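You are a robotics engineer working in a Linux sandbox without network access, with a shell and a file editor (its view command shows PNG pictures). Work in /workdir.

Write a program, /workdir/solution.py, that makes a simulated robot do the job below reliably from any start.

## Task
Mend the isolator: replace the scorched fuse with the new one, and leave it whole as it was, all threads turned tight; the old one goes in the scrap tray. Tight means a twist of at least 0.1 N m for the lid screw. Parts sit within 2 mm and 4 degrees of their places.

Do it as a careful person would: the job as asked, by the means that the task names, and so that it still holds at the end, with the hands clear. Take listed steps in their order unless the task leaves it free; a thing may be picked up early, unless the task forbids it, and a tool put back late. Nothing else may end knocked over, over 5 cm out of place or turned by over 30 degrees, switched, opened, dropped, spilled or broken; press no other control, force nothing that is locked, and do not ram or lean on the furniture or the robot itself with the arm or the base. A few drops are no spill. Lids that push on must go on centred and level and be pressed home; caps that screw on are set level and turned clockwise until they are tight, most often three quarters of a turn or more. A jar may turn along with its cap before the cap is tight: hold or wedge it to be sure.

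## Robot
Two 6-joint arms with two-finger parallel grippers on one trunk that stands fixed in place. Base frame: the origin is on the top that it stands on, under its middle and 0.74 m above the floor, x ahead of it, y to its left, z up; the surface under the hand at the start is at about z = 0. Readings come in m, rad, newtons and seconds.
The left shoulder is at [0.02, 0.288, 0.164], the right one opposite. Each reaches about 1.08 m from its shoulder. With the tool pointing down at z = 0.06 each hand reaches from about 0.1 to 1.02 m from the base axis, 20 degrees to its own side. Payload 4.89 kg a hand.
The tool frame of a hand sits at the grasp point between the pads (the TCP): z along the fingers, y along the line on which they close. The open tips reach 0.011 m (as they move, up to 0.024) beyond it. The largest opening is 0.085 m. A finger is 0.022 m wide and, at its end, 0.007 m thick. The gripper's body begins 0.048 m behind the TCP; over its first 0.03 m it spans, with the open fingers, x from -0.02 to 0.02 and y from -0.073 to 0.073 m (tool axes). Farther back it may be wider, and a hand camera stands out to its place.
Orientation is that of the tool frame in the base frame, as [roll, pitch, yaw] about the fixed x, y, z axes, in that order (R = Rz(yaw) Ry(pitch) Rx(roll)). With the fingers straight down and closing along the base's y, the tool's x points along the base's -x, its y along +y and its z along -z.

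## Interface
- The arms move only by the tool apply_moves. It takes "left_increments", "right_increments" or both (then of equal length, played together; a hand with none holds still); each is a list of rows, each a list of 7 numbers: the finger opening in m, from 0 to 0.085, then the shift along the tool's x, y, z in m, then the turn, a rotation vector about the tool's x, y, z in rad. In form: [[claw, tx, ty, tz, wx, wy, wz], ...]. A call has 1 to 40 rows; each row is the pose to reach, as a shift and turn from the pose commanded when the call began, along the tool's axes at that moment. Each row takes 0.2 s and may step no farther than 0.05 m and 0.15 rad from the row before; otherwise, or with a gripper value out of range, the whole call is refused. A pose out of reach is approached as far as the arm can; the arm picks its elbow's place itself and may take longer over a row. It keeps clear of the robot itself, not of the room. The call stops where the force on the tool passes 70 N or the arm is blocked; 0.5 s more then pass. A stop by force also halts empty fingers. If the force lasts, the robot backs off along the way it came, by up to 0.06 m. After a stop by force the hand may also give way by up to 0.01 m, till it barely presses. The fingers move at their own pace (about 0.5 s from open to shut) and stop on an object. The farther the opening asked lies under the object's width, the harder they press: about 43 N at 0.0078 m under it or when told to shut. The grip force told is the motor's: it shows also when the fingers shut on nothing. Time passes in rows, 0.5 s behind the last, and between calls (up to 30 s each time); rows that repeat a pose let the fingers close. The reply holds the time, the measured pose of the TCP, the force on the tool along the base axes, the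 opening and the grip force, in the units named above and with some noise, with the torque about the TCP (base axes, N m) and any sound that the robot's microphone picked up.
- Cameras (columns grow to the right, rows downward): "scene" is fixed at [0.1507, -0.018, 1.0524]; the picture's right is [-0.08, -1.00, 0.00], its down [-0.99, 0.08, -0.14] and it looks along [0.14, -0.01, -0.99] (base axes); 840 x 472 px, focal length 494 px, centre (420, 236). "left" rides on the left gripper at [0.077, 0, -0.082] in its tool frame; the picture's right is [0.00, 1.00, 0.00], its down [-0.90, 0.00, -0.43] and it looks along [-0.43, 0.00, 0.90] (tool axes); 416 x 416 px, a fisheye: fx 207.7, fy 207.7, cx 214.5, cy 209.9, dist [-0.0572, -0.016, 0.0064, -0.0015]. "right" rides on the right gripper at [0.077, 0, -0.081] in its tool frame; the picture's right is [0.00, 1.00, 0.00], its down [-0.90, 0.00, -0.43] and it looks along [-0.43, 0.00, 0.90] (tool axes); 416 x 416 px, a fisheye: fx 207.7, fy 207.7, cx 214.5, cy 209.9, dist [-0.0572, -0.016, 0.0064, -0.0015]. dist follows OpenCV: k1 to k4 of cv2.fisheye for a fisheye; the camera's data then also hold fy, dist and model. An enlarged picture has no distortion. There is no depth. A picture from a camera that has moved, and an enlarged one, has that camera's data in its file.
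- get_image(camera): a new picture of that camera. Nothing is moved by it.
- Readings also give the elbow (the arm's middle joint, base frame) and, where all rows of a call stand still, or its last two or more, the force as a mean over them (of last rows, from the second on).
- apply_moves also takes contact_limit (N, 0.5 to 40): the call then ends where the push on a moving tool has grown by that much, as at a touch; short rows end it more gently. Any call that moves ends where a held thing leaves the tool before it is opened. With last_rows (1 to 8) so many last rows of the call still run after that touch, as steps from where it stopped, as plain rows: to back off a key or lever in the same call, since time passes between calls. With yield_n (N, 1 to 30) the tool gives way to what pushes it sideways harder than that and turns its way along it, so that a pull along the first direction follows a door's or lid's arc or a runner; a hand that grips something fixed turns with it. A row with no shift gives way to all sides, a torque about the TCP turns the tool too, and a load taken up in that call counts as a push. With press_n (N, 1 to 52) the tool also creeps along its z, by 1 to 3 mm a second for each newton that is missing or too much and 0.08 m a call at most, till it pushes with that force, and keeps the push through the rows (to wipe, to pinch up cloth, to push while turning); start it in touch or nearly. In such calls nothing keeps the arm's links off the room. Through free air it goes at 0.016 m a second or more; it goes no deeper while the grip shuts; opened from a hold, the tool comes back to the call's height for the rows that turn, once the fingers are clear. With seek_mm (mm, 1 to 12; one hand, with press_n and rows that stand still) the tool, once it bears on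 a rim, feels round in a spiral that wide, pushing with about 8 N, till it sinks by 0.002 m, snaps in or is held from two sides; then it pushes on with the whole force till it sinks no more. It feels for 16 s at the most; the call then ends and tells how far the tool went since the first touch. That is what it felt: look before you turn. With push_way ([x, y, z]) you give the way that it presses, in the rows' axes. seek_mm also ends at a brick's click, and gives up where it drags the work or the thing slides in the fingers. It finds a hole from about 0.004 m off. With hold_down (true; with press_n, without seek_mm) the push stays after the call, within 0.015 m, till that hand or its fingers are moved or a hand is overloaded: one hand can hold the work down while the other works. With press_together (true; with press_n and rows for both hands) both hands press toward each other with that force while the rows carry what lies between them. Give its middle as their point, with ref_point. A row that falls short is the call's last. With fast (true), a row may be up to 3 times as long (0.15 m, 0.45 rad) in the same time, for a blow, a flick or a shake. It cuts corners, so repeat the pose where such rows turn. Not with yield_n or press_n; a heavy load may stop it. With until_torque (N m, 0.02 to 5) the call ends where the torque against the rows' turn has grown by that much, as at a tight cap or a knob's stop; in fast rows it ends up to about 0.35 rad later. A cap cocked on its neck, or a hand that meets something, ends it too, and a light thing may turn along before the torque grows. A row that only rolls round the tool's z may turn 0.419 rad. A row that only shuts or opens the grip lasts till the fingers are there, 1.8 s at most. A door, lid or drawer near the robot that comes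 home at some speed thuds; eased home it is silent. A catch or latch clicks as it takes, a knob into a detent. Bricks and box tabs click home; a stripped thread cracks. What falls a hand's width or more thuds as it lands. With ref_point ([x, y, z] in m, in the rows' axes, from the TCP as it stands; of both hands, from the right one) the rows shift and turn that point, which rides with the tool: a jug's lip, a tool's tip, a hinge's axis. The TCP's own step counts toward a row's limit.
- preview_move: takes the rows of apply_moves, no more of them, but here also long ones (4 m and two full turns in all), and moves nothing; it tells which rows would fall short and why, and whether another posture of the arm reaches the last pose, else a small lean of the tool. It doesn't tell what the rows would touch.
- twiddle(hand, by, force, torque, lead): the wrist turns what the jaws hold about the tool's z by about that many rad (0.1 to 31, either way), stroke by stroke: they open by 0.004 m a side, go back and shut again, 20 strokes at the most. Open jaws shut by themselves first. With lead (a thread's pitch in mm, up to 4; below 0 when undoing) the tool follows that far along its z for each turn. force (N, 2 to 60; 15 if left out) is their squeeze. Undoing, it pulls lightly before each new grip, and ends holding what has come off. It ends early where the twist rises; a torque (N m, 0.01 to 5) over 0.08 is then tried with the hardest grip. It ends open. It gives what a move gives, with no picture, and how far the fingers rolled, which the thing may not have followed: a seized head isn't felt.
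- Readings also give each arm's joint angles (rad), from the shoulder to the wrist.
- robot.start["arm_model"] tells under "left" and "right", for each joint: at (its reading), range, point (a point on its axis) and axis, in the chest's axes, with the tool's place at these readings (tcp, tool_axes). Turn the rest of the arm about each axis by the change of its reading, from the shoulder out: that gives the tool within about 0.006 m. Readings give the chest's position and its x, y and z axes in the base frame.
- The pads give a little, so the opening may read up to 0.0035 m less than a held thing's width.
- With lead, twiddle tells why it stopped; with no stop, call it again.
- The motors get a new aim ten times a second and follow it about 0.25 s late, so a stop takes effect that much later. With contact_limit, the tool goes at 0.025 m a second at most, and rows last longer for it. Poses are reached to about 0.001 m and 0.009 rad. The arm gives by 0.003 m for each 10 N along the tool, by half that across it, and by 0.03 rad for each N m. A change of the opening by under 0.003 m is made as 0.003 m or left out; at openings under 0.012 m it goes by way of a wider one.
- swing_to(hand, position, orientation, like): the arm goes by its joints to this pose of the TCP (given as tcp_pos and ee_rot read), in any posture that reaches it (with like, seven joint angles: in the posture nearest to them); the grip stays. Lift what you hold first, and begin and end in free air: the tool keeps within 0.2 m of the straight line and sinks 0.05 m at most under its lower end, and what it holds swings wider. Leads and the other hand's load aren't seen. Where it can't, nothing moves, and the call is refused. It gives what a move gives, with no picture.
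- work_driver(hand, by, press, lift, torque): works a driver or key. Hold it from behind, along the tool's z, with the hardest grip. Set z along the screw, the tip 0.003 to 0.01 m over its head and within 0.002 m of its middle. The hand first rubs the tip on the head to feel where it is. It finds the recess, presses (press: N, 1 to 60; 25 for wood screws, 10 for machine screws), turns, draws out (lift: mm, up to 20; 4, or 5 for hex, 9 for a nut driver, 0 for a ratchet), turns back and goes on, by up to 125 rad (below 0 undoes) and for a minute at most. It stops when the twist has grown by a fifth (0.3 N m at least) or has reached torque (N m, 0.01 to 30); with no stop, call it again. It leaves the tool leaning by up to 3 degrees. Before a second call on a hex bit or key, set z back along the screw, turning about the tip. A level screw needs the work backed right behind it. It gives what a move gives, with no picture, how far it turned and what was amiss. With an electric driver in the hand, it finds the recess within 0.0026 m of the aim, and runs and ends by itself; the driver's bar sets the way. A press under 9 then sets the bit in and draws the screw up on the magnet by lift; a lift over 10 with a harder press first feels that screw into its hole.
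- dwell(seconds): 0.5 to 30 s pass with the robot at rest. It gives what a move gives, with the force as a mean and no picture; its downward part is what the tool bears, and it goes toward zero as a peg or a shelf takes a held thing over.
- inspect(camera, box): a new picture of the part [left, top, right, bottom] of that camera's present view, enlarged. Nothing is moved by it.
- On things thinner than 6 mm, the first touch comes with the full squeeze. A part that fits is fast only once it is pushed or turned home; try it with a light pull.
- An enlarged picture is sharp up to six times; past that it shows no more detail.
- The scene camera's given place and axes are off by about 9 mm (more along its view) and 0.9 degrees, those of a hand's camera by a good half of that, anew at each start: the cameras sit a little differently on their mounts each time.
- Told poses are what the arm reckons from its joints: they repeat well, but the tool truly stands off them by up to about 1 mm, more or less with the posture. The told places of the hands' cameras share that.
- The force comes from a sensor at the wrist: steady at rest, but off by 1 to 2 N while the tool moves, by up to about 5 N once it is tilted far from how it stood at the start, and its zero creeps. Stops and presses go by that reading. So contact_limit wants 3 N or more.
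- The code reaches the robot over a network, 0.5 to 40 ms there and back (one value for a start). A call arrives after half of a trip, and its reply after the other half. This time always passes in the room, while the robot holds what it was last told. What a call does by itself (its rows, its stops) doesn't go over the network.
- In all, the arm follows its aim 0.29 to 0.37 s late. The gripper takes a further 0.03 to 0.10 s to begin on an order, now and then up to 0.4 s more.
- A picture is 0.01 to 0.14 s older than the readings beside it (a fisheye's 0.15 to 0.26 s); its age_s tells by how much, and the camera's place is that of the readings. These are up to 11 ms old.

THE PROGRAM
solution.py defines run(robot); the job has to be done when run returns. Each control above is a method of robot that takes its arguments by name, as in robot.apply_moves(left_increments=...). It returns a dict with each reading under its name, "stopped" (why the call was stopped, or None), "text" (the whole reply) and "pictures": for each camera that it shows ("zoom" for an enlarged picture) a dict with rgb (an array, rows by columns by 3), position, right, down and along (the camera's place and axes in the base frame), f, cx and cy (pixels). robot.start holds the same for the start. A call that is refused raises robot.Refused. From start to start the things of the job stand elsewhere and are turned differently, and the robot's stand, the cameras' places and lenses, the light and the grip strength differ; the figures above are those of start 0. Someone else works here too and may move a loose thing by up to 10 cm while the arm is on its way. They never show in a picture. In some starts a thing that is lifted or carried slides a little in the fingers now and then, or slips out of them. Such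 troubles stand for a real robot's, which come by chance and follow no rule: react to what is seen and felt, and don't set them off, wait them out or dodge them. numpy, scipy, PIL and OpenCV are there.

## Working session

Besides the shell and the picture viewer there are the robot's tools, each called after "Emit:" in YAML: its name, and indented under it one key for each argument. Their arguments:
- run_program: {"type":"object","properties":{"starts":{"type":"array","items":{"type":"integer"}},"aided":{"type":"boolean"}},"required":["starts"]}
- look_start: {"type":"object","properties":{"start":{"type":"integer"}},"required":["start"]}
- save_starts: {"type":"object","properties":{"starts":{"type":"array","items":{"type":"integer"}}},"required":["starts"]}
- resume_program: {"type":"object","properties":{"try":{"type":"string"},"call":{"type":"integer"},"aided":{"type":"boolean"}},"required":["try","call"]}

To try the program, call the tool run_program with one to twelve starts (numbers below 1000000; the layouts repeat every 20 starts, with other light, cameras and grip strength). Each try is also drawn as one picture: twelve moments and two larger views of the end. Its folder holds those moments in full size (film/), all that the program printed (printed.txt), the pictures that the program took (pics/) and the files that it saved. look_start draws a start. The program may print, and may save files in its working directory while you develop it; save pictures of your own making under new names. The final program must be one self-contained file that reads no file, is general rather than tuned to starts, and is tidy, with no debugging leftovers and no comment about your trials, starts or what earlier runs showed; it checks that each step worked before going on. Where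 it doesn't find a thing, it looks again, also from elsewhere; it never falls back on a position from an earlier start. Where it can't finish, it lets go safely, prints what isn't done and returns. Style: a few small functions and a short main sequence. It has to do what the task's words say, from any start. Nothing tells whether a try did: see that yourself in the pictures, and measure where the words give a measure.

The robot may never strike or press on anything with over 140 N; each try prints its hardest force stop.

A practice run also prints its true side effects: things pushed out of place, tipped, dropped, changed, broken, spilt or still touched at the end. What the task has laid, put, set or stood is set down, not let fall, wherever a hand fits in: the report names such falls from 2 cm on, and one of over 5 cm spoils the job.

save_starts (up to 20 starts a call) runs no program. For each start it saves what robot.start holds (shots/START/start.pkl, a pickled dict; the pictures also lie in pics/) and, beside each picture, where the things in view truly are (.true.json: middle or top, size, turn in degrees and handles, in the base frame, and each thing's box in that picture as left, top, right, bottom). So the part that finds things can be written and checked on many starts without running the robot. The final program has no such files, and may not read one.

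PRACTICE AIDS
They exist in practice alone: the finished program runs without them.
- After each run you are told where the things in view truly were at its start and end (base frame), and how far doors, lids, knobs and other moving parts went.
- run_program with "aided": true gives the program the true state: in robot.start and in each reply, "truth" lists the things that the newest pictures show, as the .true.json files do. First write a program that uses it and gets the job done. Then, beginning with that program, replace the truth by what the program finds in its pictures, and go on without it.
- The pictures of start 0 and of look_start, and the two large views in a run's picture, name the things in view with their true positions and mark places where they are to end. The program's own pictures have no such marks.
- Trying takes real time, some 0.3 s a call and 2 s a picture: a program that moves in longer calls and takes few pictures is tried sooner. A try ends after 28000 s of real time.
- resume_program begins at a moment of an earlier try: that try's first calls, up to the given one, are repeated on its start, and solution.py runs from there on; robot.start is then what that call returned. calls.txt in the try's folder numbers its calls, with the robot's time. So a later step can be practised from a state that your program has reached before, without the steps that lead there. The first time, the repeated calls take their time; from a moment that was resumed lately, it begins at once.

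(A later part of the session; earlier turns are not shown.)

```bash
cd /workdir/dev; cat src/f_handle.py
```

```text
# ---------------------------------------------------------------- finding things

def note(bench, part, pose):
    """Record where a part rests; what is fitted in it goes along."""
    if part is LID and LID in bench.fitted:
        part, pose = BOX, pose @ inv(LID.home)
    if part is DOCK:
        part, bench.where[DRIVER] = BLOCK, pose @ DRIVER.home
    bench.where[part] = pose
    if part is BOX:
        bench.where.update({inner: pose @ inner.home for inner in bench.fitted})


def landmark(bench, part):
    """What to look at to locate a part, and where that was seen last."""
    if part is BOX or part in bench.fitted:
        part = LID if LID in bench.fitted else BOX
    return part, bench.where.get(part)


def unmasked(hand, picture):
    """The picture without what the hand holds."""
    for _, points in hand.load.patches if hand.load else ():
        picture.cover(carry(hand.held, 1.1 * points - 0.1 * points.mean(axis=0)))
    return picture


def sight(bench, part):
    """Measure a resting part from where the right hand is; False if it is not about where it was."""
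    hand, (mark, guess) = bench.right, landmark(bench, part)
    picture = unmasked(hand, hand.zoom(carry(guess, mark.bounds(0.012))))
    if mark is NEW_FUSE and (inv(guess) @ picture.told)[0, 3] > 0:
        guess = guess @ at(yaw=np.pi)
    LOG[-1].update(kind='sight', part=mark.name, guess=guess, load=hand.load and hand.load.name, held=hand.held) #DEV
    pose = locate(picture, mark, guess, 0.012, tilt=0.02 if mark is DRIVER else 1e-5)
    print('   sight', mark.name, (pose - guess)[:2, 3] * 1e3, np.round([np.degrees(wrap(heading(pose) - heading(guess))), search(picture, mark, pose[None])[0], agreement(picture, mark.patches, pose)], 2)) #DEV
    if search(picture, mark, pose[None])[0] < 0.25 or agreement(picture, mark.patches, pose) < 0.45:
        return False
    note(bench, mark, pose)
    return True


def spot(bench, part, pictures):
    """Search whole pictures for a part; False if none shows it."""
    mark, last = landmark(bench, part)
    if mark in (DRIVER, BLOCK) and bench.right.load is not DRIVER:
        mark = DOCK
    height = LID.home[2, 3] if mark in bench.fitted else 0
    pose, score = detect([unmasked(bench.right, picture) for picture in pictures], mark, height)
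    print('   spot', mark.name, None if pose is None else (pose[:3, 3], np.degrees(heading(pose))), score) #DEV
    if score < 0.55:
        return False
    if mark.period < 2 * np.pi and np.cos(heading(pose) - (-np.pi / 2 if last is None else heading(last))) < 0:
        pose = pose @ at(yaw=np.pi)
    note(bench, mark, pose)
    return True


def seek(bench, part, pictures=None):
    """Look for a part in the pictures or round the hand, then over the whole mat."""
    if not spot(bench, part, pictures or [bench.right.wide()]) and not spot(bench, part, bench.survey()):
        raise Failed(f'the {part.name} is not to be seen')


def visit(bench, part, view):
    """Bring the right hand to the pose that view() gives for the part's place, and measure the part from there."""
    for _ in range(5):
        place = bench.where[part]
        bench.travel(bench.right, view(place))
        if not sight(bench, part):
            seek(bench, part)
        elif apart(place, bench.where[part]) < 0.008:
            return bench.where[part]
    raise Failed(f'the {part.name} is not to be made out')


def views_round(bench, part, span):
    """Pictures from three sides of the place where a part was last."""
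    hand, (x, y), pictures = bench.right, bench.where[part][:2, 3], []
    hand.claw, z = 0.085, 0.14 + 0.75 * span
    for roll in (1.7, 0, -1.7):
        yaw = np.arctan2(y + 0.42, x - 0.06) + roll - 0.3
        poses = [down(x, y, z + extra, yaw + turn) for extra in (0, 0.05, 0.1, 0.18) for turn in (0, 0.4, -0.4, 0.8, -0.8)]
        bench.travel(hand, bench.choose(hand, [(3 * pose[2, 3], [pose], pose) for pose in poses]))
        pictures.append(hand.zoom(post(norm(part.half) + span, (0.02, 0.05), x, y)))
        LOG[-1].update(kind='fallen', part=part.name, last=bench.where[part], span=span) #DEV
    return pictures


def find_fallen(bench, part):
    """Look for a part that has left the fingers: close by, then farther round, then all over the mat."""
    near = True
    for _ in range(5):
        last, span = bench.where[part], 0.04 if near else 0.12
        pose, score = locate_fallen(views_round(bench, part, span), part, last, span)
        print('   fallen', part.name, span, round(score, 2), pose[:3, 3], np.degrees([heading(pose), np.arccos(pose[2, 2])])); tshow(part.name.split()[-1]) #DEV
        if score > 0.4:
            bench.where[part] = pose
            if near and apart(pose, last) < 0.035:
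                return pose
        elif not near:
            seek(bench, part)
        near = score > 0.4 or not near
    raise Failed(f'the fallen {part.name} is not to be made out')


def measure_camera(bench):
    """Find how the right camera sits on its mount, from four sides of the lid."""
    hand = bench.right
    for _ in range(3):
        pictures = bench.survey()
        for part in (LID, DRIVER):
            seek(bench, part, pictures)
        lid, views = bench.where[LID], []
        for roll, z, side, ahead in ((2.4, 0.19, 0, 0.02), (0.8, 0.3, 0.12, 0), (-0.8, 0.3, -0.12, 0), (-2.4, 0.19, 0, 0.02)):
            yaw = arm_shape(1, down(*lid[:2, 3], z)).swing + roll
            poses = [at(*lid[:2, 3], z + extra, yaw) @ down(ahead, side * sign, 0) for extra in (0, 0.06, 0.12) for sign in (1, -1)]
            bench.travel(hand, bench.choose(hand, [(3 * pose[2, 3], [pose], pose) for pose in poses]))
            views.append(hand.zoom(carry(lid, LID.ring)))
        mount, lid, error = calibrate(views, LID, lid)
        print('   cal', np.degrees(rotvec(mount)), mount[:3, 3] * 1e3, error) #DEV
        if error < 0.6:
            hand.mount = mount
            return note(bench, LID, lid)
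    raise Failed('the camera could not be measured in')


def get_ready(bench):
    for hand in (bench.left, bench.right):
        hand.slide(raised(hand.pose, HIGH - hand.pose[2, 3]))
    bench.travel(bench.left, REST['left'])
    measure_camera(bench)
    pictures = bench.survey()
    for part in (DRIVER, TRAY, NEW_FUSE):
        seek(bench, part, pictures)


# ---------------------------------------------------------------- taking and placing

def strain(pose):
    """How far from an easy posture a pose of the right hand is."""
    shape = arm_shape(1, pose)
    return 0.1 * abs(shape.roll if shape else np.pi) + 2 * (1 + pose[2, 2])


def plain(part, grip):
    """Whether a grip is the one that the part is best worked with."""
    axis = 1 if part is DRIVER else 0
    return abs(grip[:3, axis] @ part.grips[0][:3, axis]) > 0.97 and grip[2, 2] < 0


def from_above(tool):
    return tool[2, 2] < -0.42 and abs(tool[2, 1]) < 0.6


def best_attitude(part, grip):
    """The most upright attitude in which a part that is held so can be set down."""
    attitudes = [attitude @ at(yaw=turn) for attitude in part.attitudes for turn in (0, np.pi)]
    return max(attitudes, key=lambda attitude: from_above(attitude @ grip) * (2 + attitude[2, 2]))


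def best_grip(bench, part, place, tried=()):
    """The grip that leaves the arm room here and in the isolator, and is least like those tried in vain."""
    options = []
    for grip in part.grips:
        tool = place @ grip
        poses = [tool @ at(z=-0.11), tool, raised(tool, 0.08)]
        if part in (LID, GUARD, PLUG) and plain(part, grip) and part is not bench.fallen:
            poses.append(bench.where[BOX] @ part.home @ grip)
        cost = strain(tool) + 0.7 * (not plain(part, grip)) + 3 * (1 - best_attitude(part, grip)[2, 2])
        cost += sum(0.4 * abs(tool[:3, 1] @ other[:3, 1]) + 0.1 * np.trace(tool[:3, :3].T @ other[:3, :3])
                    for other in tried if apart(place, other) < 0.03)
        if from_above(tool) and (plain(part, grip) or part not in bench.fitted):
            options.append((cost + 0.3 * tool[1, 0] * (part is OLD_FUSE), poses, grip))
    return bench.choose(bench.right, options, [part])


def best_place(bench, places, ignore=()):
    """Of places for the load, the one that suits the arm best."""
    tool = inv(bench.right.hold)
    return bench.choose(bench.right, [(strain(place @ tool), [place @ tool], place) for place in places], ignore)


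def pinch(bench, part, grip):
    """Go in along the fingers and close them on a part; False if they meet something or do not find it."""
    hand, goal = bench.right, bench.where[part] @ grip
    hand.claw = part.opening(grip)
    hand.settle(goal @ at(z=-0.035 - 0.025 * (part is DRIVER)))
    if hand.touch(goal, 6, 0.003):
        hand.slide(hand.pose @ at(z=-0.0015))
    x, _, z = (inv(hand.pose) @ goal)[:3, 3]
    if z < 0.006:
        hand.jaws(0)
        st(hand, 'grasp') #DEV
        if abs(hand.gap - part.width(grip)) < 0.003:
            hand.load, hand.hold = part, at(x, 0, z) @ inv(grip)
            return True
        hand.jaws(part.opening(grip))
    print('!! pinch', part.name, round(z, 4), hand.gap) #DEV
    hand.slide(hand.pose @ at(z=-0.06))
    return False


def grasp(bench, part):
    """Find a part and close the right hand on it."""
    hand, tried = bench.right, []
    for _ in range(6):
        hand.claw = part.opening(part.grips[0])
        place = visit(bench, part, lambda place: place @ best_grip(bench, part, place, tried) @ at(z=-0.11))
        grip = best_grip(bench, part, place, tried)
        if norm(rotvec(inv(hand.pose) @ place @ grip)) < 0.5:
            if pinch(bench, part, grip):
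                return hand.note_look()
            tried.append(place @ grip)
    raise Failed(f'the {part.name} could not be gripped')


def release(bench):
    """Let go of the load where it rests, and rise."""
    hand = bench.right
    part, hand.load = hand.load, None
    hand.jaws(part.opening(inv(hand.hold)))
    hand.slide(hand.pose @ at(z=-0.07), step=0.02)


def hold_down(bench):
    """Press the isolator on the bench with the left hand's fingertips."""
    hand, box = bench.left, bench.where[BOX]
    spots = [at(-0.028, 0, 0.072)] if LID in bench.fitted else [at(yaw=end) @ at(-0.094, 0, 0.052) for end in (0, np.pi)]
    poses = [(abs(yaw), box @ place @ down(0, 0, 0.003, yaw, -0.6) @ at(z=-0.024)) for place in spots for yaw in np.arange(-3, 4) * 0.4]
    goal = bench.choose(hand, [(0.3 * cost, [pose, raised(pose, 0.02) @ at(z=-0.1)], pose) for cost, pose in poses], [BOX, *bench.fitted])
    hand.jaws(0)
    bench.travel(hand, raised(goal, 0.02) @ at(z=-0.1))
    hand.slide(raised(goal, 0.02))
    touched = hand.touch(raised(goal, -0.012), 5)
    st(hand, 'hold touch'); print('   ', (hand.pose - goal)[:3, 3] * 1e3) #DEV
    if not touched or hand.pose[2, 3] > goal[2, 3] + 0.008:
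        raise Failed('the isolator could not be held down')
    hand.press(45, hold_down=True)


def withdraw_left(bench):
    hand = bench.left
    hand.slide(raised(hand.pose, 0.03), step=0.01)
    hand.slide(hand.pose @ at(z=-0.1))
    bench.travel(hand, REST['left'])


def lift(bench):
    """Raise the load; the isolator is held down against one that sits tight in it, and one that stays is let go."""
    hand, part = bench.right, bench.right.load
    start, clear = hand.pose, raised(hand.pose, 0.018)
    free = not hand.touch(clear, 7)
    if not free and part is not LID:
        hold_down(bench)
        free = hand.slide(clear, step=0.002)
        withdraw_left(bench)
    if not free:
        hand.touch(start, 10)
        if norm((hand.held - bench.where[BOX] @ part.home)[:3, 3]) < 0.005:
            bench.fitted.add(part)
            bench.fallen = None
        release(bench)
        raise Failed(f'the {part.name} does not come out')
    bench.fitted.discard(part)
    bench.fallen = None
    hand.slide(raised(clear, 0.065 if part is DRIVER else 0.035), step=0.02)


def take(bench, part):
    grasp(bench, part)
    lift(bench)


def lower(bench, place, lead=0.01):
    """Bring the load down at a place until it touches; gives how far above the place that is."""
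    hand = bench.right
    bench.travel(hand, raised(place, lead + 0.05) @ inv(hand.hold))
    hand.gauge()
    if not hand.touch(raised(place, lead + 0.008) @ inv(hand.hold), 5, 0.003):
        hand.settle(raised(place, lead + 0.004) @ inv(hand.hold), hand.hold[:3, 3])
        print('   settled', (hand.held - place)[:3, 3] * 1e3) #DEV
        hand.touch(raised(place, -0.008) @ inv(hand.hold), 4)
    print('   touched', (hand.held - place)[:3, 3] * 1e3, hand.force) #DEV
    return hand.held[2, 3] - place[2, 3]


def bare_ground(bench):
    """For each point of the mat, how far it is from anything but the load."""
    free = bench.free
    for part, place in bench.where.items():
        if part is not bench.right.load:
            ground = GRID.reshape(-1, 3) + UP * carry(place, part.middle)[2]
            free = np.minimum(free, box_distance(ground, place @ at(*part.middle), part.half).reshape(free.shape))
    return np.float32(free)


def free_place(bench):
    """A bare place on the mat for the load: near the isolator, reached by a low way, and fit to take it from again."""
    hand, part, grip = bench.right, bench.right.load, inv(bench.right.hold)
    attitude, free, options = best_attitude(part, grip), bare_ground(bench), []
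    footprint = np.array([(x, y, 0) for x in np.linspace(-1, 1, 13) for y in np.linspace(-1, 1, 7)]) * part.half
    onward = [other for other in part.grips if from_above(other) and from_above(attitude @ other)]
    grips = [grip] if plain(part, grip) else [grip, *onward[:1]]
    for turn in (0, 0.6, -0.6, 1.6, -1.6, 3.1):
        turned = at(yaw=heading(hand.pose) - heading(attitude @ grip) + turn) @ attitude
        poses = spread(GRID[36:136:4, 12:228:4].reshape(-1, 3) + turned[:3, 3], [turned])
        room = bench.on_map(free, placed(poses, footprint + part.middle)).min(axis=1)
        cost = 2 * norm(poses[:, :2, 3] - bench.where[BOX][:2, 3], axis=1) - 15 * np.minimum(room, 0.045) + 0.1 * abs(turn)
        options += [(cost[k], [poses[k] @ grip @ at(z=-back) for grip in grips for back in (0, 0.11)], poses[k])
                    for k in np.argsort(cost)[:240:3] if room[k] > 0.02]
    places = bench.ranked(hand, options)[:40]
    for place in places:
        way = bench.best_way(hand, hand.pose, raised(place, 0.06) @ grip)
        if way.room > 0.005 and max(row[2, 3] for row in way.rows) < 0.18:
            return place
    return places[0]


def park(bench):
    """Set the load down on the mat."""
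    hand = bench.right
    for _ in range(3):
        place = free_place(bench)
        if lower(bench, place) < 0.01:
            bench.where[hand.load] = place
            return release(bench)
        hand.slide(raised(hand.pose, 0.04))
        bench.free[norm(GRID - place[:3, 3], axis=2) < 0.06] = 0
    raise Failed(f'the {hand.load.name} could not be set down')


def seat(bench):
    """Press the load home in the isolator; if it does not go home, lift it out again."""
    hand, part = bench.right, bench.right.load
    place, hand.heard = bench.where[BOX] @ part.home, ''
    if part is NEW_FUSE:
        place = best_place(bench, [place, place @ at(yaw=np.pi)], [BOX])
    height = lower(bench, place, part.lead)
    if -0.005 < height < (0.0058 if part is LID else part.lead + 0.002):
        height = hand.press(8) - place[2, 3]
        print('   pressed', (hand.held - place)[:3, 3] * 1e3, hand.force) #DEV
        for force in (20, 32, 44, 52) if part.snaps else (15,):
            if (part.snaps or height > 0.0012) and height < part.lead - 0.003 and 'snap' not in hand.heard:
                height = hand.press(force, rows=8) - place[2, 3]
                print('   pushed', force, (hand.held - place)[:3, 3] * 1e3, hand.force) #DEV
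    if -0.006 < height < 0.002 and ('snap' in hand.heard or not part.snaps):
        bench.fitted.add(part)
        note(bench, BOX, bench.where[BOX])
        return True
    bench.where[part], bench.fallen = hand.held, part
    lift(bench)
    return False
```

```bash
cd /workdir/dev; cat src/g_driver.py src/h_job.py; cat mk.sh pr.sh t_common.py t5.py
```

```text
# ---------------------------------------------------------------- the screwdriver

def set_way(bench, inward):
    """Push the driver's bar over with a left finger: its green end in to drive in, its red end to drive out."""
    right, left = bench.right, bench.left
    places = {facing: at(0.3, -0.1, 0.135, facing * np.pi / 2) for facing in (1, -1)}
    facing, shown = min(places.items(), key=lambda item: carry(item[1] @ inv(right.hold), WRIST)[:2].sum())
    bench.travel(right, shown @ inv(right.hold))
    right.gauge()
    right.slide(shown @ inv(right.hold))
    astride = down(0.3, -0.1, 0.232, -np.pi / 2, -1.0) @ at(z=-0.005)
    left.claw, left.heard = 0.085, ''
    bench.travel(left, astride @ at(z=-0.15))
    left.slide(astride @ at(z=-0.06))
    if not left.touch(astride, 5, 0.004):
        left.touch(at(x=facing * (0.023 if inward else -0.023)) @ astride, 9)
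        st(left, 'bar') #DEV
        left.slide(astride)
    left.slide(astride @ at(z=-0.15))
    bench.travel(left, REST['left'])


def find_tip(bench, part, point):
    """Feel and see where the bit's tip is, at a point on top of a part, and measure the part from the same place."""
    hand = bench.right

    def upright(pose):
        if part is BLOCK:
            return pose @ at(*point)
        return best_place(bench, [at(*carry(pose, point), yaw) for yaw in np.arange(12) * np.pi / 6])
    place = upright(visit(bench, part, lambda pose: raised(upright(pose), 0.03) @ inv(hand.hold)))
    hand.gauge()
    hand.slide(raised(place, 0.01) @ inv(hand.hold))
    if not hand.touch(raised(place, -0.01) @ inv(hand.hold), 3.5):
        raise Failed(f'the bit does not meet the {part.name}')
    print('   tip touch', (hand.held - place)[:3, 3] * 1e3) #DEV
    hand.hold = hand.hold @ at(z=place[2, 3] - hand.held[2, 3])
    hand.slide(raised(hand.pose, 0.006), rest=1)
    picture = hand.zoom(carry(hand.held, post(0.015, (0, 0.02))))
    picture.cover(carry(hand.held, post(0.006, (0.045, 0.1))))
    LOG[-1].update(kind='tip', guess=hand.held) #DEV
    seen = fit(picture, BIT, lambda n: hand.held @ at(z=0.19) @ spin(*n, 0) @ at(z=-0.19), np.array([0.02, 0.02]), 0.004)
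    print('   tip', (seen - hand.held)[:3, 3] * 1e3, round(agreement(picture, BIT, seen), 2)) #DEV
    hand.hold = inv(hand.pose) @ seen
    sight(bench, part)


def run_screw(hand, screw, inward):
    """Press the bit on a screw, which runs the motor; True once the screw is tight, or free."""
    hand.slide(raised(hand.pose, 0.007))
    hand.slide(raised(screw, 0.012) @ inv(hand.hold), rest=1)
    hand.touch(screw @ inv(hand.hold), 3.5)
    heights, done, hand.heard = [hand.held[2, 3] - screw[2, 3]], False, ''
    print('   touch', (hand.held - screw)[:3, 3] * 1e3) #DEV
    while not done and len(heights) < 14:
        engaged = heights[-1] < 0.0068 if inward else min(heights) < 0.0032
        if not engaged and len(heights) > 5:
            break
        search_round = (0, 0), (0, 0), (1, 0), (-1, 0), (0, 1), (0, -1)
        miss = (screw - hand.held)[:2, 3] + 0.0012 * np.array(search_round[len(heights)]) if not engaged else (0, 0)
        hand.press(10, at(*miss) @ hand.pose, rows=3)
        heights.append(hand.held[2, 3] - screw[2, 3])
        print('   run', (hand.held - screw)[:3, 3] * 1e3, hand.force, hand.moment) #DEV
        if inward:
            done = heights[-1] < 0.0025 and 'click' in hand.heard
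        else:
            done = len(heights) > 3 and min(0.0043, min(heights) + 0.002) < heights[-1] < heights[-3] + 0.0003
    hand.slide(raised(hand.pose, 0.025), step=0.005)
    return done


def stow_driver(bench):
    hand = bench.right
    for _ in range(3):
        find_tip(bench, BLOCK, (-0.02, 0, 0.07))
        block = bench.where[BLOCK]
        hand.settle(raised(block, 0.076) @ inv(hand.hold), hand.hold[:3, 3], 0.0005)
        hand.touch(raised(block, 0.007) @ inv(hand.hold), 8, 0.0037)
        print('   stow', (hand.held - block)[:3, 3] * 1e3, hand.force) #DEV
        if hand.held[2, 3] < 0.011:
            bench.where[DRIVER] = block @ DRIVER.home
            return release(bench)
        hand.slide(raised(block, 0.1) @ inv(hand.hold), step=0.01)
    raise Failed('the screwdriver does not go into its block')


def work_screws(bench, inward):
    """Tighten or undo both lid screws; undone, they stay in the lid's holes."""
    take(bench, DRIVER)
    set_way(bench, inward)
    for end in (1, -1):
        for attempt in range(4):
            find_tip(bench, BOX, (end * 0.075, 0, 0.056))
            if run_screw(bench.right, at(*carry(bench.where[BOX], (end * 0.088, 0, 0.056)), heading(bench.right.held)), inward):
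                break
            if attempt == 1:
                set_way(bench, inward)
        else:
            raise Failed('a lid screw does not turn')
    stow_driver(bench)


# ---------------------------------------------------------------- mishaps

def scrapped(bench):
    x, y, z = carry(inv(bench.where[TRAY]) @ bench.where[OLD_FUSE], OLD_FUSE.middle)
    return abs(x) < 0.055 and abs(y) < 0.04 and z < 0.022


def free_hands(bench):
    """Put away what is still held, note what has fallen, and bring the left hand clear."""
    hand = bench.right
    hand.dwell(1)
    if hand.slipped:
        bench.fallen, bench.where[hand.load] = hand.load, hand.held
        bench.fitted.discard(hand.load)
    if hand.load and hand.load in (bench.fallen, *bench.fitted):
        release(bench)
    if apart(bench.left.pose, REST['left']) > 0.02:
        withdraw_left(bench)
    if hand.load is DRIVER:
        stow_driver(bench)
    elif hand.load:
        park(bench)


def retrieve(bench, part):
    """Pick up a part that has fallen and set it down on the mat, again and again until it is upright."""
    if part is DRIVER:
        return seek(bench, DRIVER)
    tried = []
    for _ in range(6):
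        bench.fallen = part
        place = find_fallen(bench, part)
        grip = best_grip(bench, part, place, tried)
        bench.travel(bench.right, place @ grip @ at(z=-0.11))
        if pinch(bench, part, grip):
            lift(bench)
            park(bench)
            if bench.where[part][2, 2] > 0.99:
                return
        else:
            tried.append(place @ grip)
    if part is not OLD_FUSE or not scrapped(bench):
        raise Failed(f'the fallen {part.name} could not be picked up')


def recover(bench):
    free_hands(bench)
    if bench.fallen:
        retrieve(bench, bench.fallen)
        bench.fallen = None


def stand_clear(bench):
    """Bring the right hand to rest; a load that could not be put away is set down where it is."""
    hand = bench.right
    if hand.load:
        hand.touch(raised(hand.pose, -hand.held[2, 3] - 0.01), 5, 0.003)
        release(bench)
    bench.travel(hand, REST['right'])


def succeeds(bench, action, *arguments):
    try:
        action(bench, *arguments)
    except Exception as mishap:
        print(f'Mishap: {mishap}')
        print('!! mishap', SPY.n, round(SPY.t), mishap); traceback.print_exc(file=sys.stdout) #DEV
        return False
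    return True


def perform(bench, *step):
    """Do a step; after a mishap, put things in order and try again. False if it can't be done."""
    return succeeds(bench, *step) or any(succeeds(bench, recover) and succeeds(bench, *step) for _ in range(4))


# ---------------------------------------------------------------- the job

def remove(bench, part):
    if part in bench.fitted:
        take(bench, part)
        park(bench)


def open_lid(bench):
    if LID in bench.fitted:
        work_screws(bench, inward=False)
        remove(bench, LID)


def scrap_old_fuse(bench):
    def inside(tray):
        return best_place(bench, [tray @ at(0, 0, 0.004, yaw) for yaw in np.arange(4) * np.pi / 2], [TRAY])
    if not scrapped(bench):
        take(bench, OLD_FUSE)
        place = inside(visit(bench, TRAY, lambda tray: raised(inside(tray), 0.13) @ inv(bench.right.hold)))
        if lower(bench, place) > 0.012:
            raise Failed('the scorched fuse does not reach the bottom of the tray')
        bench.where[OLD_FUSE] = place
        release(bench)


def install(bench, part):
    """Put a part in its place in the isolator; one that had to be taken at a slant is laid down and taken again."""
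    for _ in range(4):
        if part not in bench.fitted:
            visit(bench, BOX, lambda box: raised(box @ best_grip(bench, LID, box), 0.14))
            take(bench, part)
            if plain(part, inv(bench.right.hold)) and (seat(bench) or seat(bench)):
                release(bench)
            else:
                park(bench)
    if part not in bench.fitted:
        raise Failed(f'the {part.name} does not go home')


STEPS = (('find the things', get_ready),
         ('pull the plug', remove, PLUG),
         ('undo the screws and take the lid off', open_lid),
         ('take the guard off', remove, GUARD),
         ('put the scorched fuse in the scrap tray', scrap_old_fuse),
         ('press the new fuse in', install, NEW_FUSE),
         ('put the guard back', install, GUARD),
         ('put the lid back', install, LID),
         ('tighten the lid screws', work_screws, True),
         ('press the plug home', install, PLUG))


def run(robot):
    bench = Bench(robot)
    for index, (name, *step) in enumerate(STEPS):
        print('==', name, SPY.n, round(SPY.t)); tag(name) #DEV
        if not perform(bench, *step):
            print('Not done:', '; '.join(name for name, *_ in STEPS[index:]))
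            break
    else:
        print('The isolator is mended.')
    succeeds(bench, free_hands)
    succeeds(bench, stand_clear)
#!/bin/bash
# mk.sh test : src/*.py + t_common.py + test -> solution.py ; mk.sh alone : final (without #DEV lines)
cd /workdir/dev
if [ -z "$1" ]; then cat src/*.py | grep -v '#DEV' > ../solution.py; else cat src/*.py t_common.py t_res.py $1.py > ../solution.py; fi
python3 -m py_compile ../solution.py
#!/bin/bash
f=/workdir/runs/$1/out.txt; [ -f $f ] || f=/workdir/runs/$1/printed.txt
sed -e 's/np.float64//g' -e 's/; the commanded pose now.*//' -e 's/stopped in row [0-9]* //' $f | grep -v 'hand): CONTACT$' | grep -v '^Traceback\|^  File\|^    [a-z~^]\|^  *[~^]\|^<run_path>\|^Mishap' | cut -c1-${2:-150}


import pickle, sys, traceback
np.set_printoptions(precision=4, suppress=True, linewidth=200)
LOG=[]; TRUTH={}; TAG=['']
class Spy:
    def __init__(s,robot): s.r=robot; s.start=robot.start; s.Refused=robot.Refused; s.note(robot.start); s.t=0; s.n=0
    def note(s,r):
        if r.get('truth'):
            for n in {t['name'] for t in r['truth']}: TRUTH[n]=[t for t in r['truth'] if t['name']==n]
            s.last=r['truth']
    def __getattr__(s,n):
        f=getattr(s.r,n)
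        def g(**k):
            r=f(**k); s.n+=1; s.t=r.get('time',s.t)
            if n in('get_image','inspect'): s.note(r)
            extra=[l for l in r['text'].split('\n') if not l.startswith(('left_','right_','chest','time','left joints allow','right joints allow','hardest press','stops so far'))]
            if 'leant' in r['text'] or 'passed its limit' in r['text']: print('!! HIT',s.n,TAG[0])
            if n not in('get_image','inspect','preview_move') and extra: print(f'   [{s.n} t{s.t:.0f}]',' | '.join(e.replace('the force on the tool changed by as much as was asked','CONTACT').split('; the commanded pose')[0][:300] for e in extra))
            return r
        return g
_init=Picture.__init__
def _pinit(s,data,hand_pose,gap,mount):
    _init(s,data,hand_pose,gap,mount)
    LOG.append(dict(tag=TAG[0],pic=dict(data,rgb=cv2.imencode('.png',data['rgb'])[1].tobytes()),pose=hand_pose.copy(),gap=gap,mount=mount.copy(),truth=getattr(SPY,'last',None)))
Picture.__init__=_pinit
def tag(t): TAG[0]=t
def tpose(n,z=0,k=0): t=TRUTH[n][k]; return at(*t['centre'][:2],z,np.radians(t['yaw']))
def tshow(*names):
    print('      T',[(t['name'][:12],t.get('centre'),t.get('yaw'),t.get('tilt'),t.get('now')) for t in SPY.last if any(n in t['name'] for n in names)])
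def st(h,t=''): print(f'{t:12s} [{SPY.n} t{SPY.t:.0f}] {h.name[0]} p{h.pose[:3,3]} F{h.force} M{h.moment} gap {h.gap}')
_run=run
def run(robot):
    global SPY
    SPY=Spy(robot)
    import contextlib, io
    out=io.StringIO()
    with contextlib.redirect_stdout(out):
        try: main(SPY)
        except Exception: traceback.print_exc(file=sys.stdout)
    open('out.txt','w').write(out.getvalue()); pickle.dump(LOG,open('log.pkl','wb'))
    L=out.getvalue().split('\n'); print([l for l in L if l.startswith('==')][-1:], [l[3:60] for l in L if l.startswith('!!')][:5], L[-2][:200])
def main(robot): _run(robot); print("== end",SPY.n,round(SPY.t))
```

```bash
cd /workdir/dev; ls -la ../runs/041_start0; ./pr.sh 041_start0 170 | awk '/== put the scorched/{p=1} p' | head -150
```

```text
total 18988
drwxr-xr-x   2 agent agent     4096 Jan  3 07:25 .
drwxr-xr-x 118 agent agent     4096 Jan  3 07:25 ..
-rw-r--r--   1 agent agent    10228 Jan  1  1970 calls.txt
-rw-r--r--   1 agent agent  1488309 Jan  1  1970 film.png
-rw-r--r--   1 agent agent 17830002 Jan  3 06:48 log.pkl
-rw-r--r--   1 agent agent    18278 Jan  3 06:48 out.txt
-rw-r--r--   1 agent agent      255 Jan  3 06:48 printed.txt
-rw-r--r--   1 agent agent    72202 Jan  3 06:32 solution.py
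== put the scorched fuse in the scrap tray 164 285
   sight isolator [-0.1199 -0.3953] [-0.04  0.85  0.88]
grasp        [172 t297] r p[ 0.2222 -0.0368  0.0424] F[-3.1 -0.6  0.3] M[ 0.01 -0.11  0.02] gap 0.0212
   bias scorched fuse [0.0452 3.2117 1.0925] 0.03
!! HIT 179 put the scorched fuse in the scrap tray
   [179 t311] (left hand): the force on the tool passed its limit at 70 N (the readings are from after the stop)
hold touch   [179 t311] l p[0.2205 0.0414 0.0778] F[ 0.2 -1.  -0.3] M[ 0.    0.01 -0.01] gap 0.0
    [0.7787 1.3072 2.992 ]
   [181 t315] heard: pop
   sight scrap tray [5.0892 5.5221] [0.6  0.74 0.47]
   gauge scorched fuse [ 0.38  0.26  0.22  0.25 -0.14  0.07] [-0.  0.  0.]
   settled [-0.638  -0.1018 13.5011]
   touched [0.062  0.2982 0.0011] [-1.2 -0.4  1.6]
== press the new fuse in 198 344
!! choose 0.01 [ 0.2249 -0.0564  0.145 ]
   sight isolator [-0.4157  0.1077] [0.07 0.8  0.86]
   sight new fuse [0.1418 1.8292] [0.85 0.82 0.92]
grasp        [208 t360] r p[ 0.4592 -0.1503  0.0269] F[-0.7 -0.3  0.8] M[-0.01 -0.1  -0.01] gap 0.0216
   bias new fuse [-0.2764  0.3569  0.5423] 0.8
   gauge new fuse [0.49 0.37 0.34 0.01 0.   0.16] [-0.  0. -0.]
   settled [ 0.2416 -0.0606 16.1006]
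   touched [0.0416 0.1394 7.6006] [-1.   0.4 -1.3]
   pressed [-0.1317  0.3422  6.6007] [-2.7 -2.5  8.6]
   [220 t380] heard: snap
   pushed 20 [-0.1842  0.7013 -0.4999] [-4.2 -1.1 19. ]
== put the guard back 222 384
   sight isolator [-0.0567  0.2077] [0.01 0.84 0.87]
   sight guard [-0.1045  0.1871] [0.02 0.78 0.96]
grasp        [232 t399] r p[0.2098 0.1503 0.0255] F[-1.   0.1  0. ] M[-0.03 -0.17 -0.02] gap 0.044
   bias guard [-0.3818  0.3257  1.0662] 0.94
   gauge guard [ 0.92  0.84  0.82  0.78 -0.15  0.59] [-0. -0.  0.]
   settled [ 0.7424  0.7042 15.4007]
   touched [0.3424 0.2042 0.6007] [-0.7 -0.5  0.8]
   pressed [0.7672 0.5449 0.4   ] [ 0.4 -2.4  7.3]
== put the lid back 246 422
!! choose 0.01 [ 0.2244 -0.0561  0.145 ]
   sight isolator [-0.0074 -0.0696] [0.02 0.91 0.89]
   sight lid [-0.4262  0.5213] [0.12 0.79 0.72]
grasp        [253 t434] r p[0.5283 0.2201 0.0353] F[-1.4 -0.2  0.7] M[-0.09 -0.23 -0.07] gap 0.012
   bias lid [-0.0345  0.058   0.0131] 0.91
   gauge lid [0.98 0.88 0.86 0.86 0.83 0.63] [0. 0. 0.]
   settled [-0.0954 -0.0159 18.1007]
   touched [0.0919 0.293  1.7007] [-0.8 -0.2 -1.4]
   pressed [0.1405 0.4453 0.3332] [-2.5 -0.6  7.2]
== tighten the lid screws 266 458
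   sight screwdriver [-0.8064 -0.6316] [0.5  0.85 0.98]
grasp        [274 t475] r p[ 0.4366 -0.4003  0.2004] F[-2.2  0.4  3.4] M[-0.05 -0.26 -0.01] gap 0.042
   bias screwdriver [0.4515 0.1288 1.0899] 0.94
   gauge screwdriver [ 0.94  0.83  0.82  0.82 -0.06  0.59] [-0.  0.  0.]
   [286 t502] heard: click
bar          [286 t502] l p[ 0.322  -0.0956  0.2347] F[-1.8  0.  -1.2] M[-0.14 -0.03 -0.05] gap 0.0852
   sight lid [ 0.287  -0.2598] [0.19 0.61 0.69]
   gauge screwdriver [ 0.94  0.84  0.82  0.03 -0.06  0.59] [0. 0. 0.]
   tip touch [0.3781 0.8166 0.348 ]
   tip [ 0.6595 -0.1623  0.0015] 0.78
   sight lid [-0.1548 -0.1894] [-0.05  0.57  0.72]
   touch [-0.3531 -0.6759  0.3886]
   run [-0.9908 -1.1686 -1.7152] [-1.3  0.7  4. ] [-0.43  0.26 -0.09]
   run [-1.137  -1.442  -1.2153] [ 1.   1.2 -0.2] [-0.18 -0.02 -0.08]
   run [-0.8913 -0.9669 -1.3152] [-1.8  0.1  8.3] [-0.49  0.27 -0.07]
   run [-0.5538 -0.8739 -1.3114] [-1.2 -0.1  5.9] [-0.4   0.23 -0.05]
   run [-0.6538 -0.8739 -1.4114] [-2.8  0.5  8.8] [-0.51  0.32 -0.07]
   run [-0.3686 -0.7055 -1.2091] [0.1 0.1 6.9] [-0.26  0.14 -0.03]
   run [-0.1686 -0.8055 -1.3091] [-0.4  0.1  6. ] [-0.28  0.04 -0.05]
   run [ 0.1687 -0.6121 -1.404 ] [1.1 1.7 3.5] [-0.08 -0.21 -0.08]
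   run [ 0.0561 -0.2394 -1.5029] [-1.  -1.   8.5] [-0.51  0.34 -0.03]
   run [-0.0439 -0.2394 -1.5029] [0.2 0.6 4.9] [-0.38  0.01 -0.07]
   run [-0.0439 -0.4394 -1.2029] [-0.7 -0.4  7.8] [-0.3   0.17 -0.03]
   run [-0.2439 -0.7394 -1.2029] [0.  0.2 5.1] [-0.27  0.04 -0.06]
   run [-0.2439 -0.7394 -1.2029] [-1.3  0.1  7.6] [-0.27 -0.1  -0.06]
   sight lid [0.0086 0.0906] [-0.06  0.61  0.69]
   gauge screwdriver [0.93 0.84 0.82 0.82 0.01 0.58] [0. 0. 0.]
   tip touch [ 0.4891  0.1774 -0.1043]
   tip [-1.6116 -0.7241  0.0035] 0.79
   sight lid [-0.1544  0.0453] [-0.05  0.56  0.73]
   touch [ 0.719  -1.1178  0.4153]
   run [-1.0896 -0.6838 -1.1934] [-2.5  0.5  6.4] [-0.42  0.38 -0.06]
   run [-0.9612 -0.6522 -1.0908] [-1.3  0.1  7.2] [-0.31  0.36 -0.03]
   run [-0.9612 -0.7522 -0.9908] [-0.9  0.   6.4] [-0.28  0.32 -0.05]
   run [-0.8925 -0.6558 -0.9889] [-0.5  0.   6.4] [-0.25  0.29 -0.04]
   run [-0.7925 -0.6558 -0.9889] [-0.9  0.1  6. ] [-0.18  0.2  -0.07]
   run [-0.8912 -0.6573 -1.0889] [-1.3  0.3  8.1] [-0.28  0.29 -0.02]
   run [-0.6567 -0.661  -0.8847] [-0.8 -0.3  7.6] [-0.25  0.36 -0.03]
   run [-0.6567 -0.661  -0.8847] [0.6 1.5 2.4] [ 0.05 -0.28 -0.07]
   run [-0.3163 -0.4721 -1.0797] [-1.3  0.1  7.1] [-0.19  0.08 -0.05]
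   run [-0.3196 -0.4677 -0.8797] [-0.7  0.3  6.9] [-0.21  0.08 -0.04]
   run [-0.3163 -0.5721 -0.9797] [-1.4  0.2  8.8] [-0.19  0.35 -0.02]
   run [-0.0475 -0.2758 -1.2769] [-1.1  0.1  8. ] [-0.21  0.22 -0.07]
   run [ 0.2033  0.0432 -1.7696] [-0.5  1.4  4.8] [-0.2  -0.13 -0.07]
   gauge screwdriver [ 0.62  0.84  0.82  0.82 -0.06  0.59] [0.5 0.5 0. ]
bar          [348 t590] l p[ 0.3224 -0.0961  0.2353] F[-2.   0.6 -0.9] M[-0.16 -0.03 -0.08] gap 0.0852
   sight lid [-0.2908 -0.362 ] [-0.13  0.65  0.68]
   gauge screwdriver [ 0.94  0.84  0.82 -0.03 -0.06  0.59] [-0.  0. -0.]
   tip touch [-0.6438 -0.4285 -0.6863]
   tip [-0.8414 -0.5528  0.0048] 0.79
   sight lid [0.3471 0.0977] [-0.09  0.6   0.73]
   touch [1.2054 1.1729 0.3281]
   run [ 1.5054  1.3729 -6.2719] [-0.8  1.7 -2.1] [-0.3  -0.08 -0.13]
   run [  0.3484   1.306  -12.6817] [-0.8  1.  -2.5] [-0.19  0.13 -0.07]
   run [  0.1168   1.0027 -22.5793] [-1.1  0.8 -1.6] [-0.08  0.07 -0.09]
   run [  0.3168   1.3027 -27.5793] [-0.4  0.7 -2.8] [-0.11  0.07 -0.08]
   run [  0.4642   1.1852 -28.9777] [-1.4  2.2  8.1] [-0.08  0.01 -0.07]
   run [  0.4658   1.483  -29.1777] [-1.9  1.   8.2] [-0.34  0.26  0.03]
   run [  0.4658   1.283  -28.8777] [-1.4  2.   5.9] [-0.24  0.09 -0.09]
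   run [  0.3774   1.5074 -28.9767] [-1.8  2.6  7.6] [-0.37  0.09 -0.02]
   run [  0.6176   1.5976 -29.171 ] [-1.9  1.3  6.3] [-0.16  0.12 -0.03]
   run [  0.5626   1.2874 -28.7777] [-1.2  2.3  5.6] [-0.14  0.07 -0.09]
   run [  0.3774   1.5074 -28.9767] [-1.7  2.3  7.3] [-0.23  0.21  0.01]
   run [  0.4691   1.4787 -29.2777] [-1.9  1.8  6.8] [-0.31  0.1  -0.09]
   run [  0.6515   1.2633 -28.7779] [-1.5  2.   6. ] [-0.24  0.1  -0.07]
   sight lid [0.3094 0.0882] [0.28 0.61 0.7 ]
   gauge screwdriver [ 0.94  0.84  0.82  0.03 -0.01  0.59] [0. 0. 0.]
   tip touch [-0.3001 -0.5057  0.014 ]
   tip [ 0.1074 -0.0441  0.0003] 0.81
   sight lid [0.0234 0.3092] [0.   0.57 0.74]
   touch [-1.3699 -0.4719 -0.1109]
   run [-0.2473  0.6346 -7.9052] [ 0.   1.7 -1.6] [-0.13 -0.1  -0.11]
   run [ -0.341    0.824  -12.9002] [ 0.4  2.1 -2.3] [ 0.01 -0.25 -0.08]
   run [ -0.2539   0.5988 -20.901 ] [ 0.4  2.1 -2.1] [-0.05 -0.3  -0.1 ]
   run [ -0.0094   0.8272 -27.902 ] [ 0.6  1.4 -1.8] [ 0.   -0.12 -0.08]
   run [ -0.2539   0.6988 -29.401 ] [-0.1  1.6  6.1] [-0.05 -0.14 -0.09]
   run [ -0.361    0.6084 -28.501 ] [-0.7  3.3  6.2] [ 0.04 -0.16  0.01]
   run [ -0.2528   0.6674 -28.8007] [-0.5  3.1  7.4] [-0.08 -0.11  0.02]
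   run [ -0.2501   0.5644 -29.0007] [-0.9  2.8  6.7] [-0.13 -0.04  0.03]
   run [ -0.3586   0.5052 -28.801 ] [0.  2.3 6.5] [-0.05 -0.09 -0.06]
   run [ -0.2598   0.6068 -28.601 ] [-1.6  3.7  7.4] [-0.13 -0.16  0.01]
   run [ -0.347    0.8296 -28.9002] [-1.2  2.5  7.6] [-0.1  -0.09  0.02]
   run [ -0.344    0.7268 -29.0002] [-0.6  2.7  7.1] [-0.1 -0.1  0. ]
   run [ -0.2598   0.5068 -28.701 ] [-0.3  2.7  6.1] [-0.08 -0.14 -0.08]
!! mishap 402 659 a lid screw does not turn
   sight tool block [  3.854  -13.1141] [7.88 0.14 0.  ]
   spot tool block (array([ 0.417, -0.564,  0.   ]), (52.0)) 0.4099857868252066
!! short [ 1.  -4.3  4.4]
   spot tool block (array([ 0.382, -0.642,  0.   ]), (155.5)) 0.9942667947845543
   sight tool block [-2.7047  3.7348] [-1.17  0.73  0.96]
   gauge screwdriver [ 0.01  0.01 -0.11 -0.11 -0.14 -0.13] [-0.  0. -0.]
!! mishap 419 689 the bit does not meet the tool block
   sight tool block [-0.1672 -0.2655] [-0.    0.72  0.96]
   gauge screwdriver [ 0.01 -0.09 -0.11 -0.11 -0.14 -0.11] [ 0.  0. -0.]
!! mishap 425 697 the bit does not meet the tool block
   sight tool block [-0.0898  0.2718] [0.01 0.7  0.96]
   gauge screwdriver [ 0.01 -0.09 -0.11 -0.11 -0.14 -0.14] [ 0. -0.  0.]
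!! mishap 431 705 the bit does not meet the tool block
   sight tool block [-0.0789 -0.0847] [-0.01  0.7   0.96]
   gauge screwdriver [ 0.01 -0.09 -0.11 -0.11 -0.14 -0.16] [ 0. -0. -0.]
!! mishap 437 713 the bit does not meet the tool block
Not done: tighten the lid screws; press the plug home
   sight tool block [-0.0311  0.019 ] [-0.    0.72  0.96]
   gauge screwdriver [ 0.01 -0.09 -0.11 -0.11 -0.14 -0.18] [0. 0. 0.]
!! mishap 443 720 the bit does not meet the tool block
```

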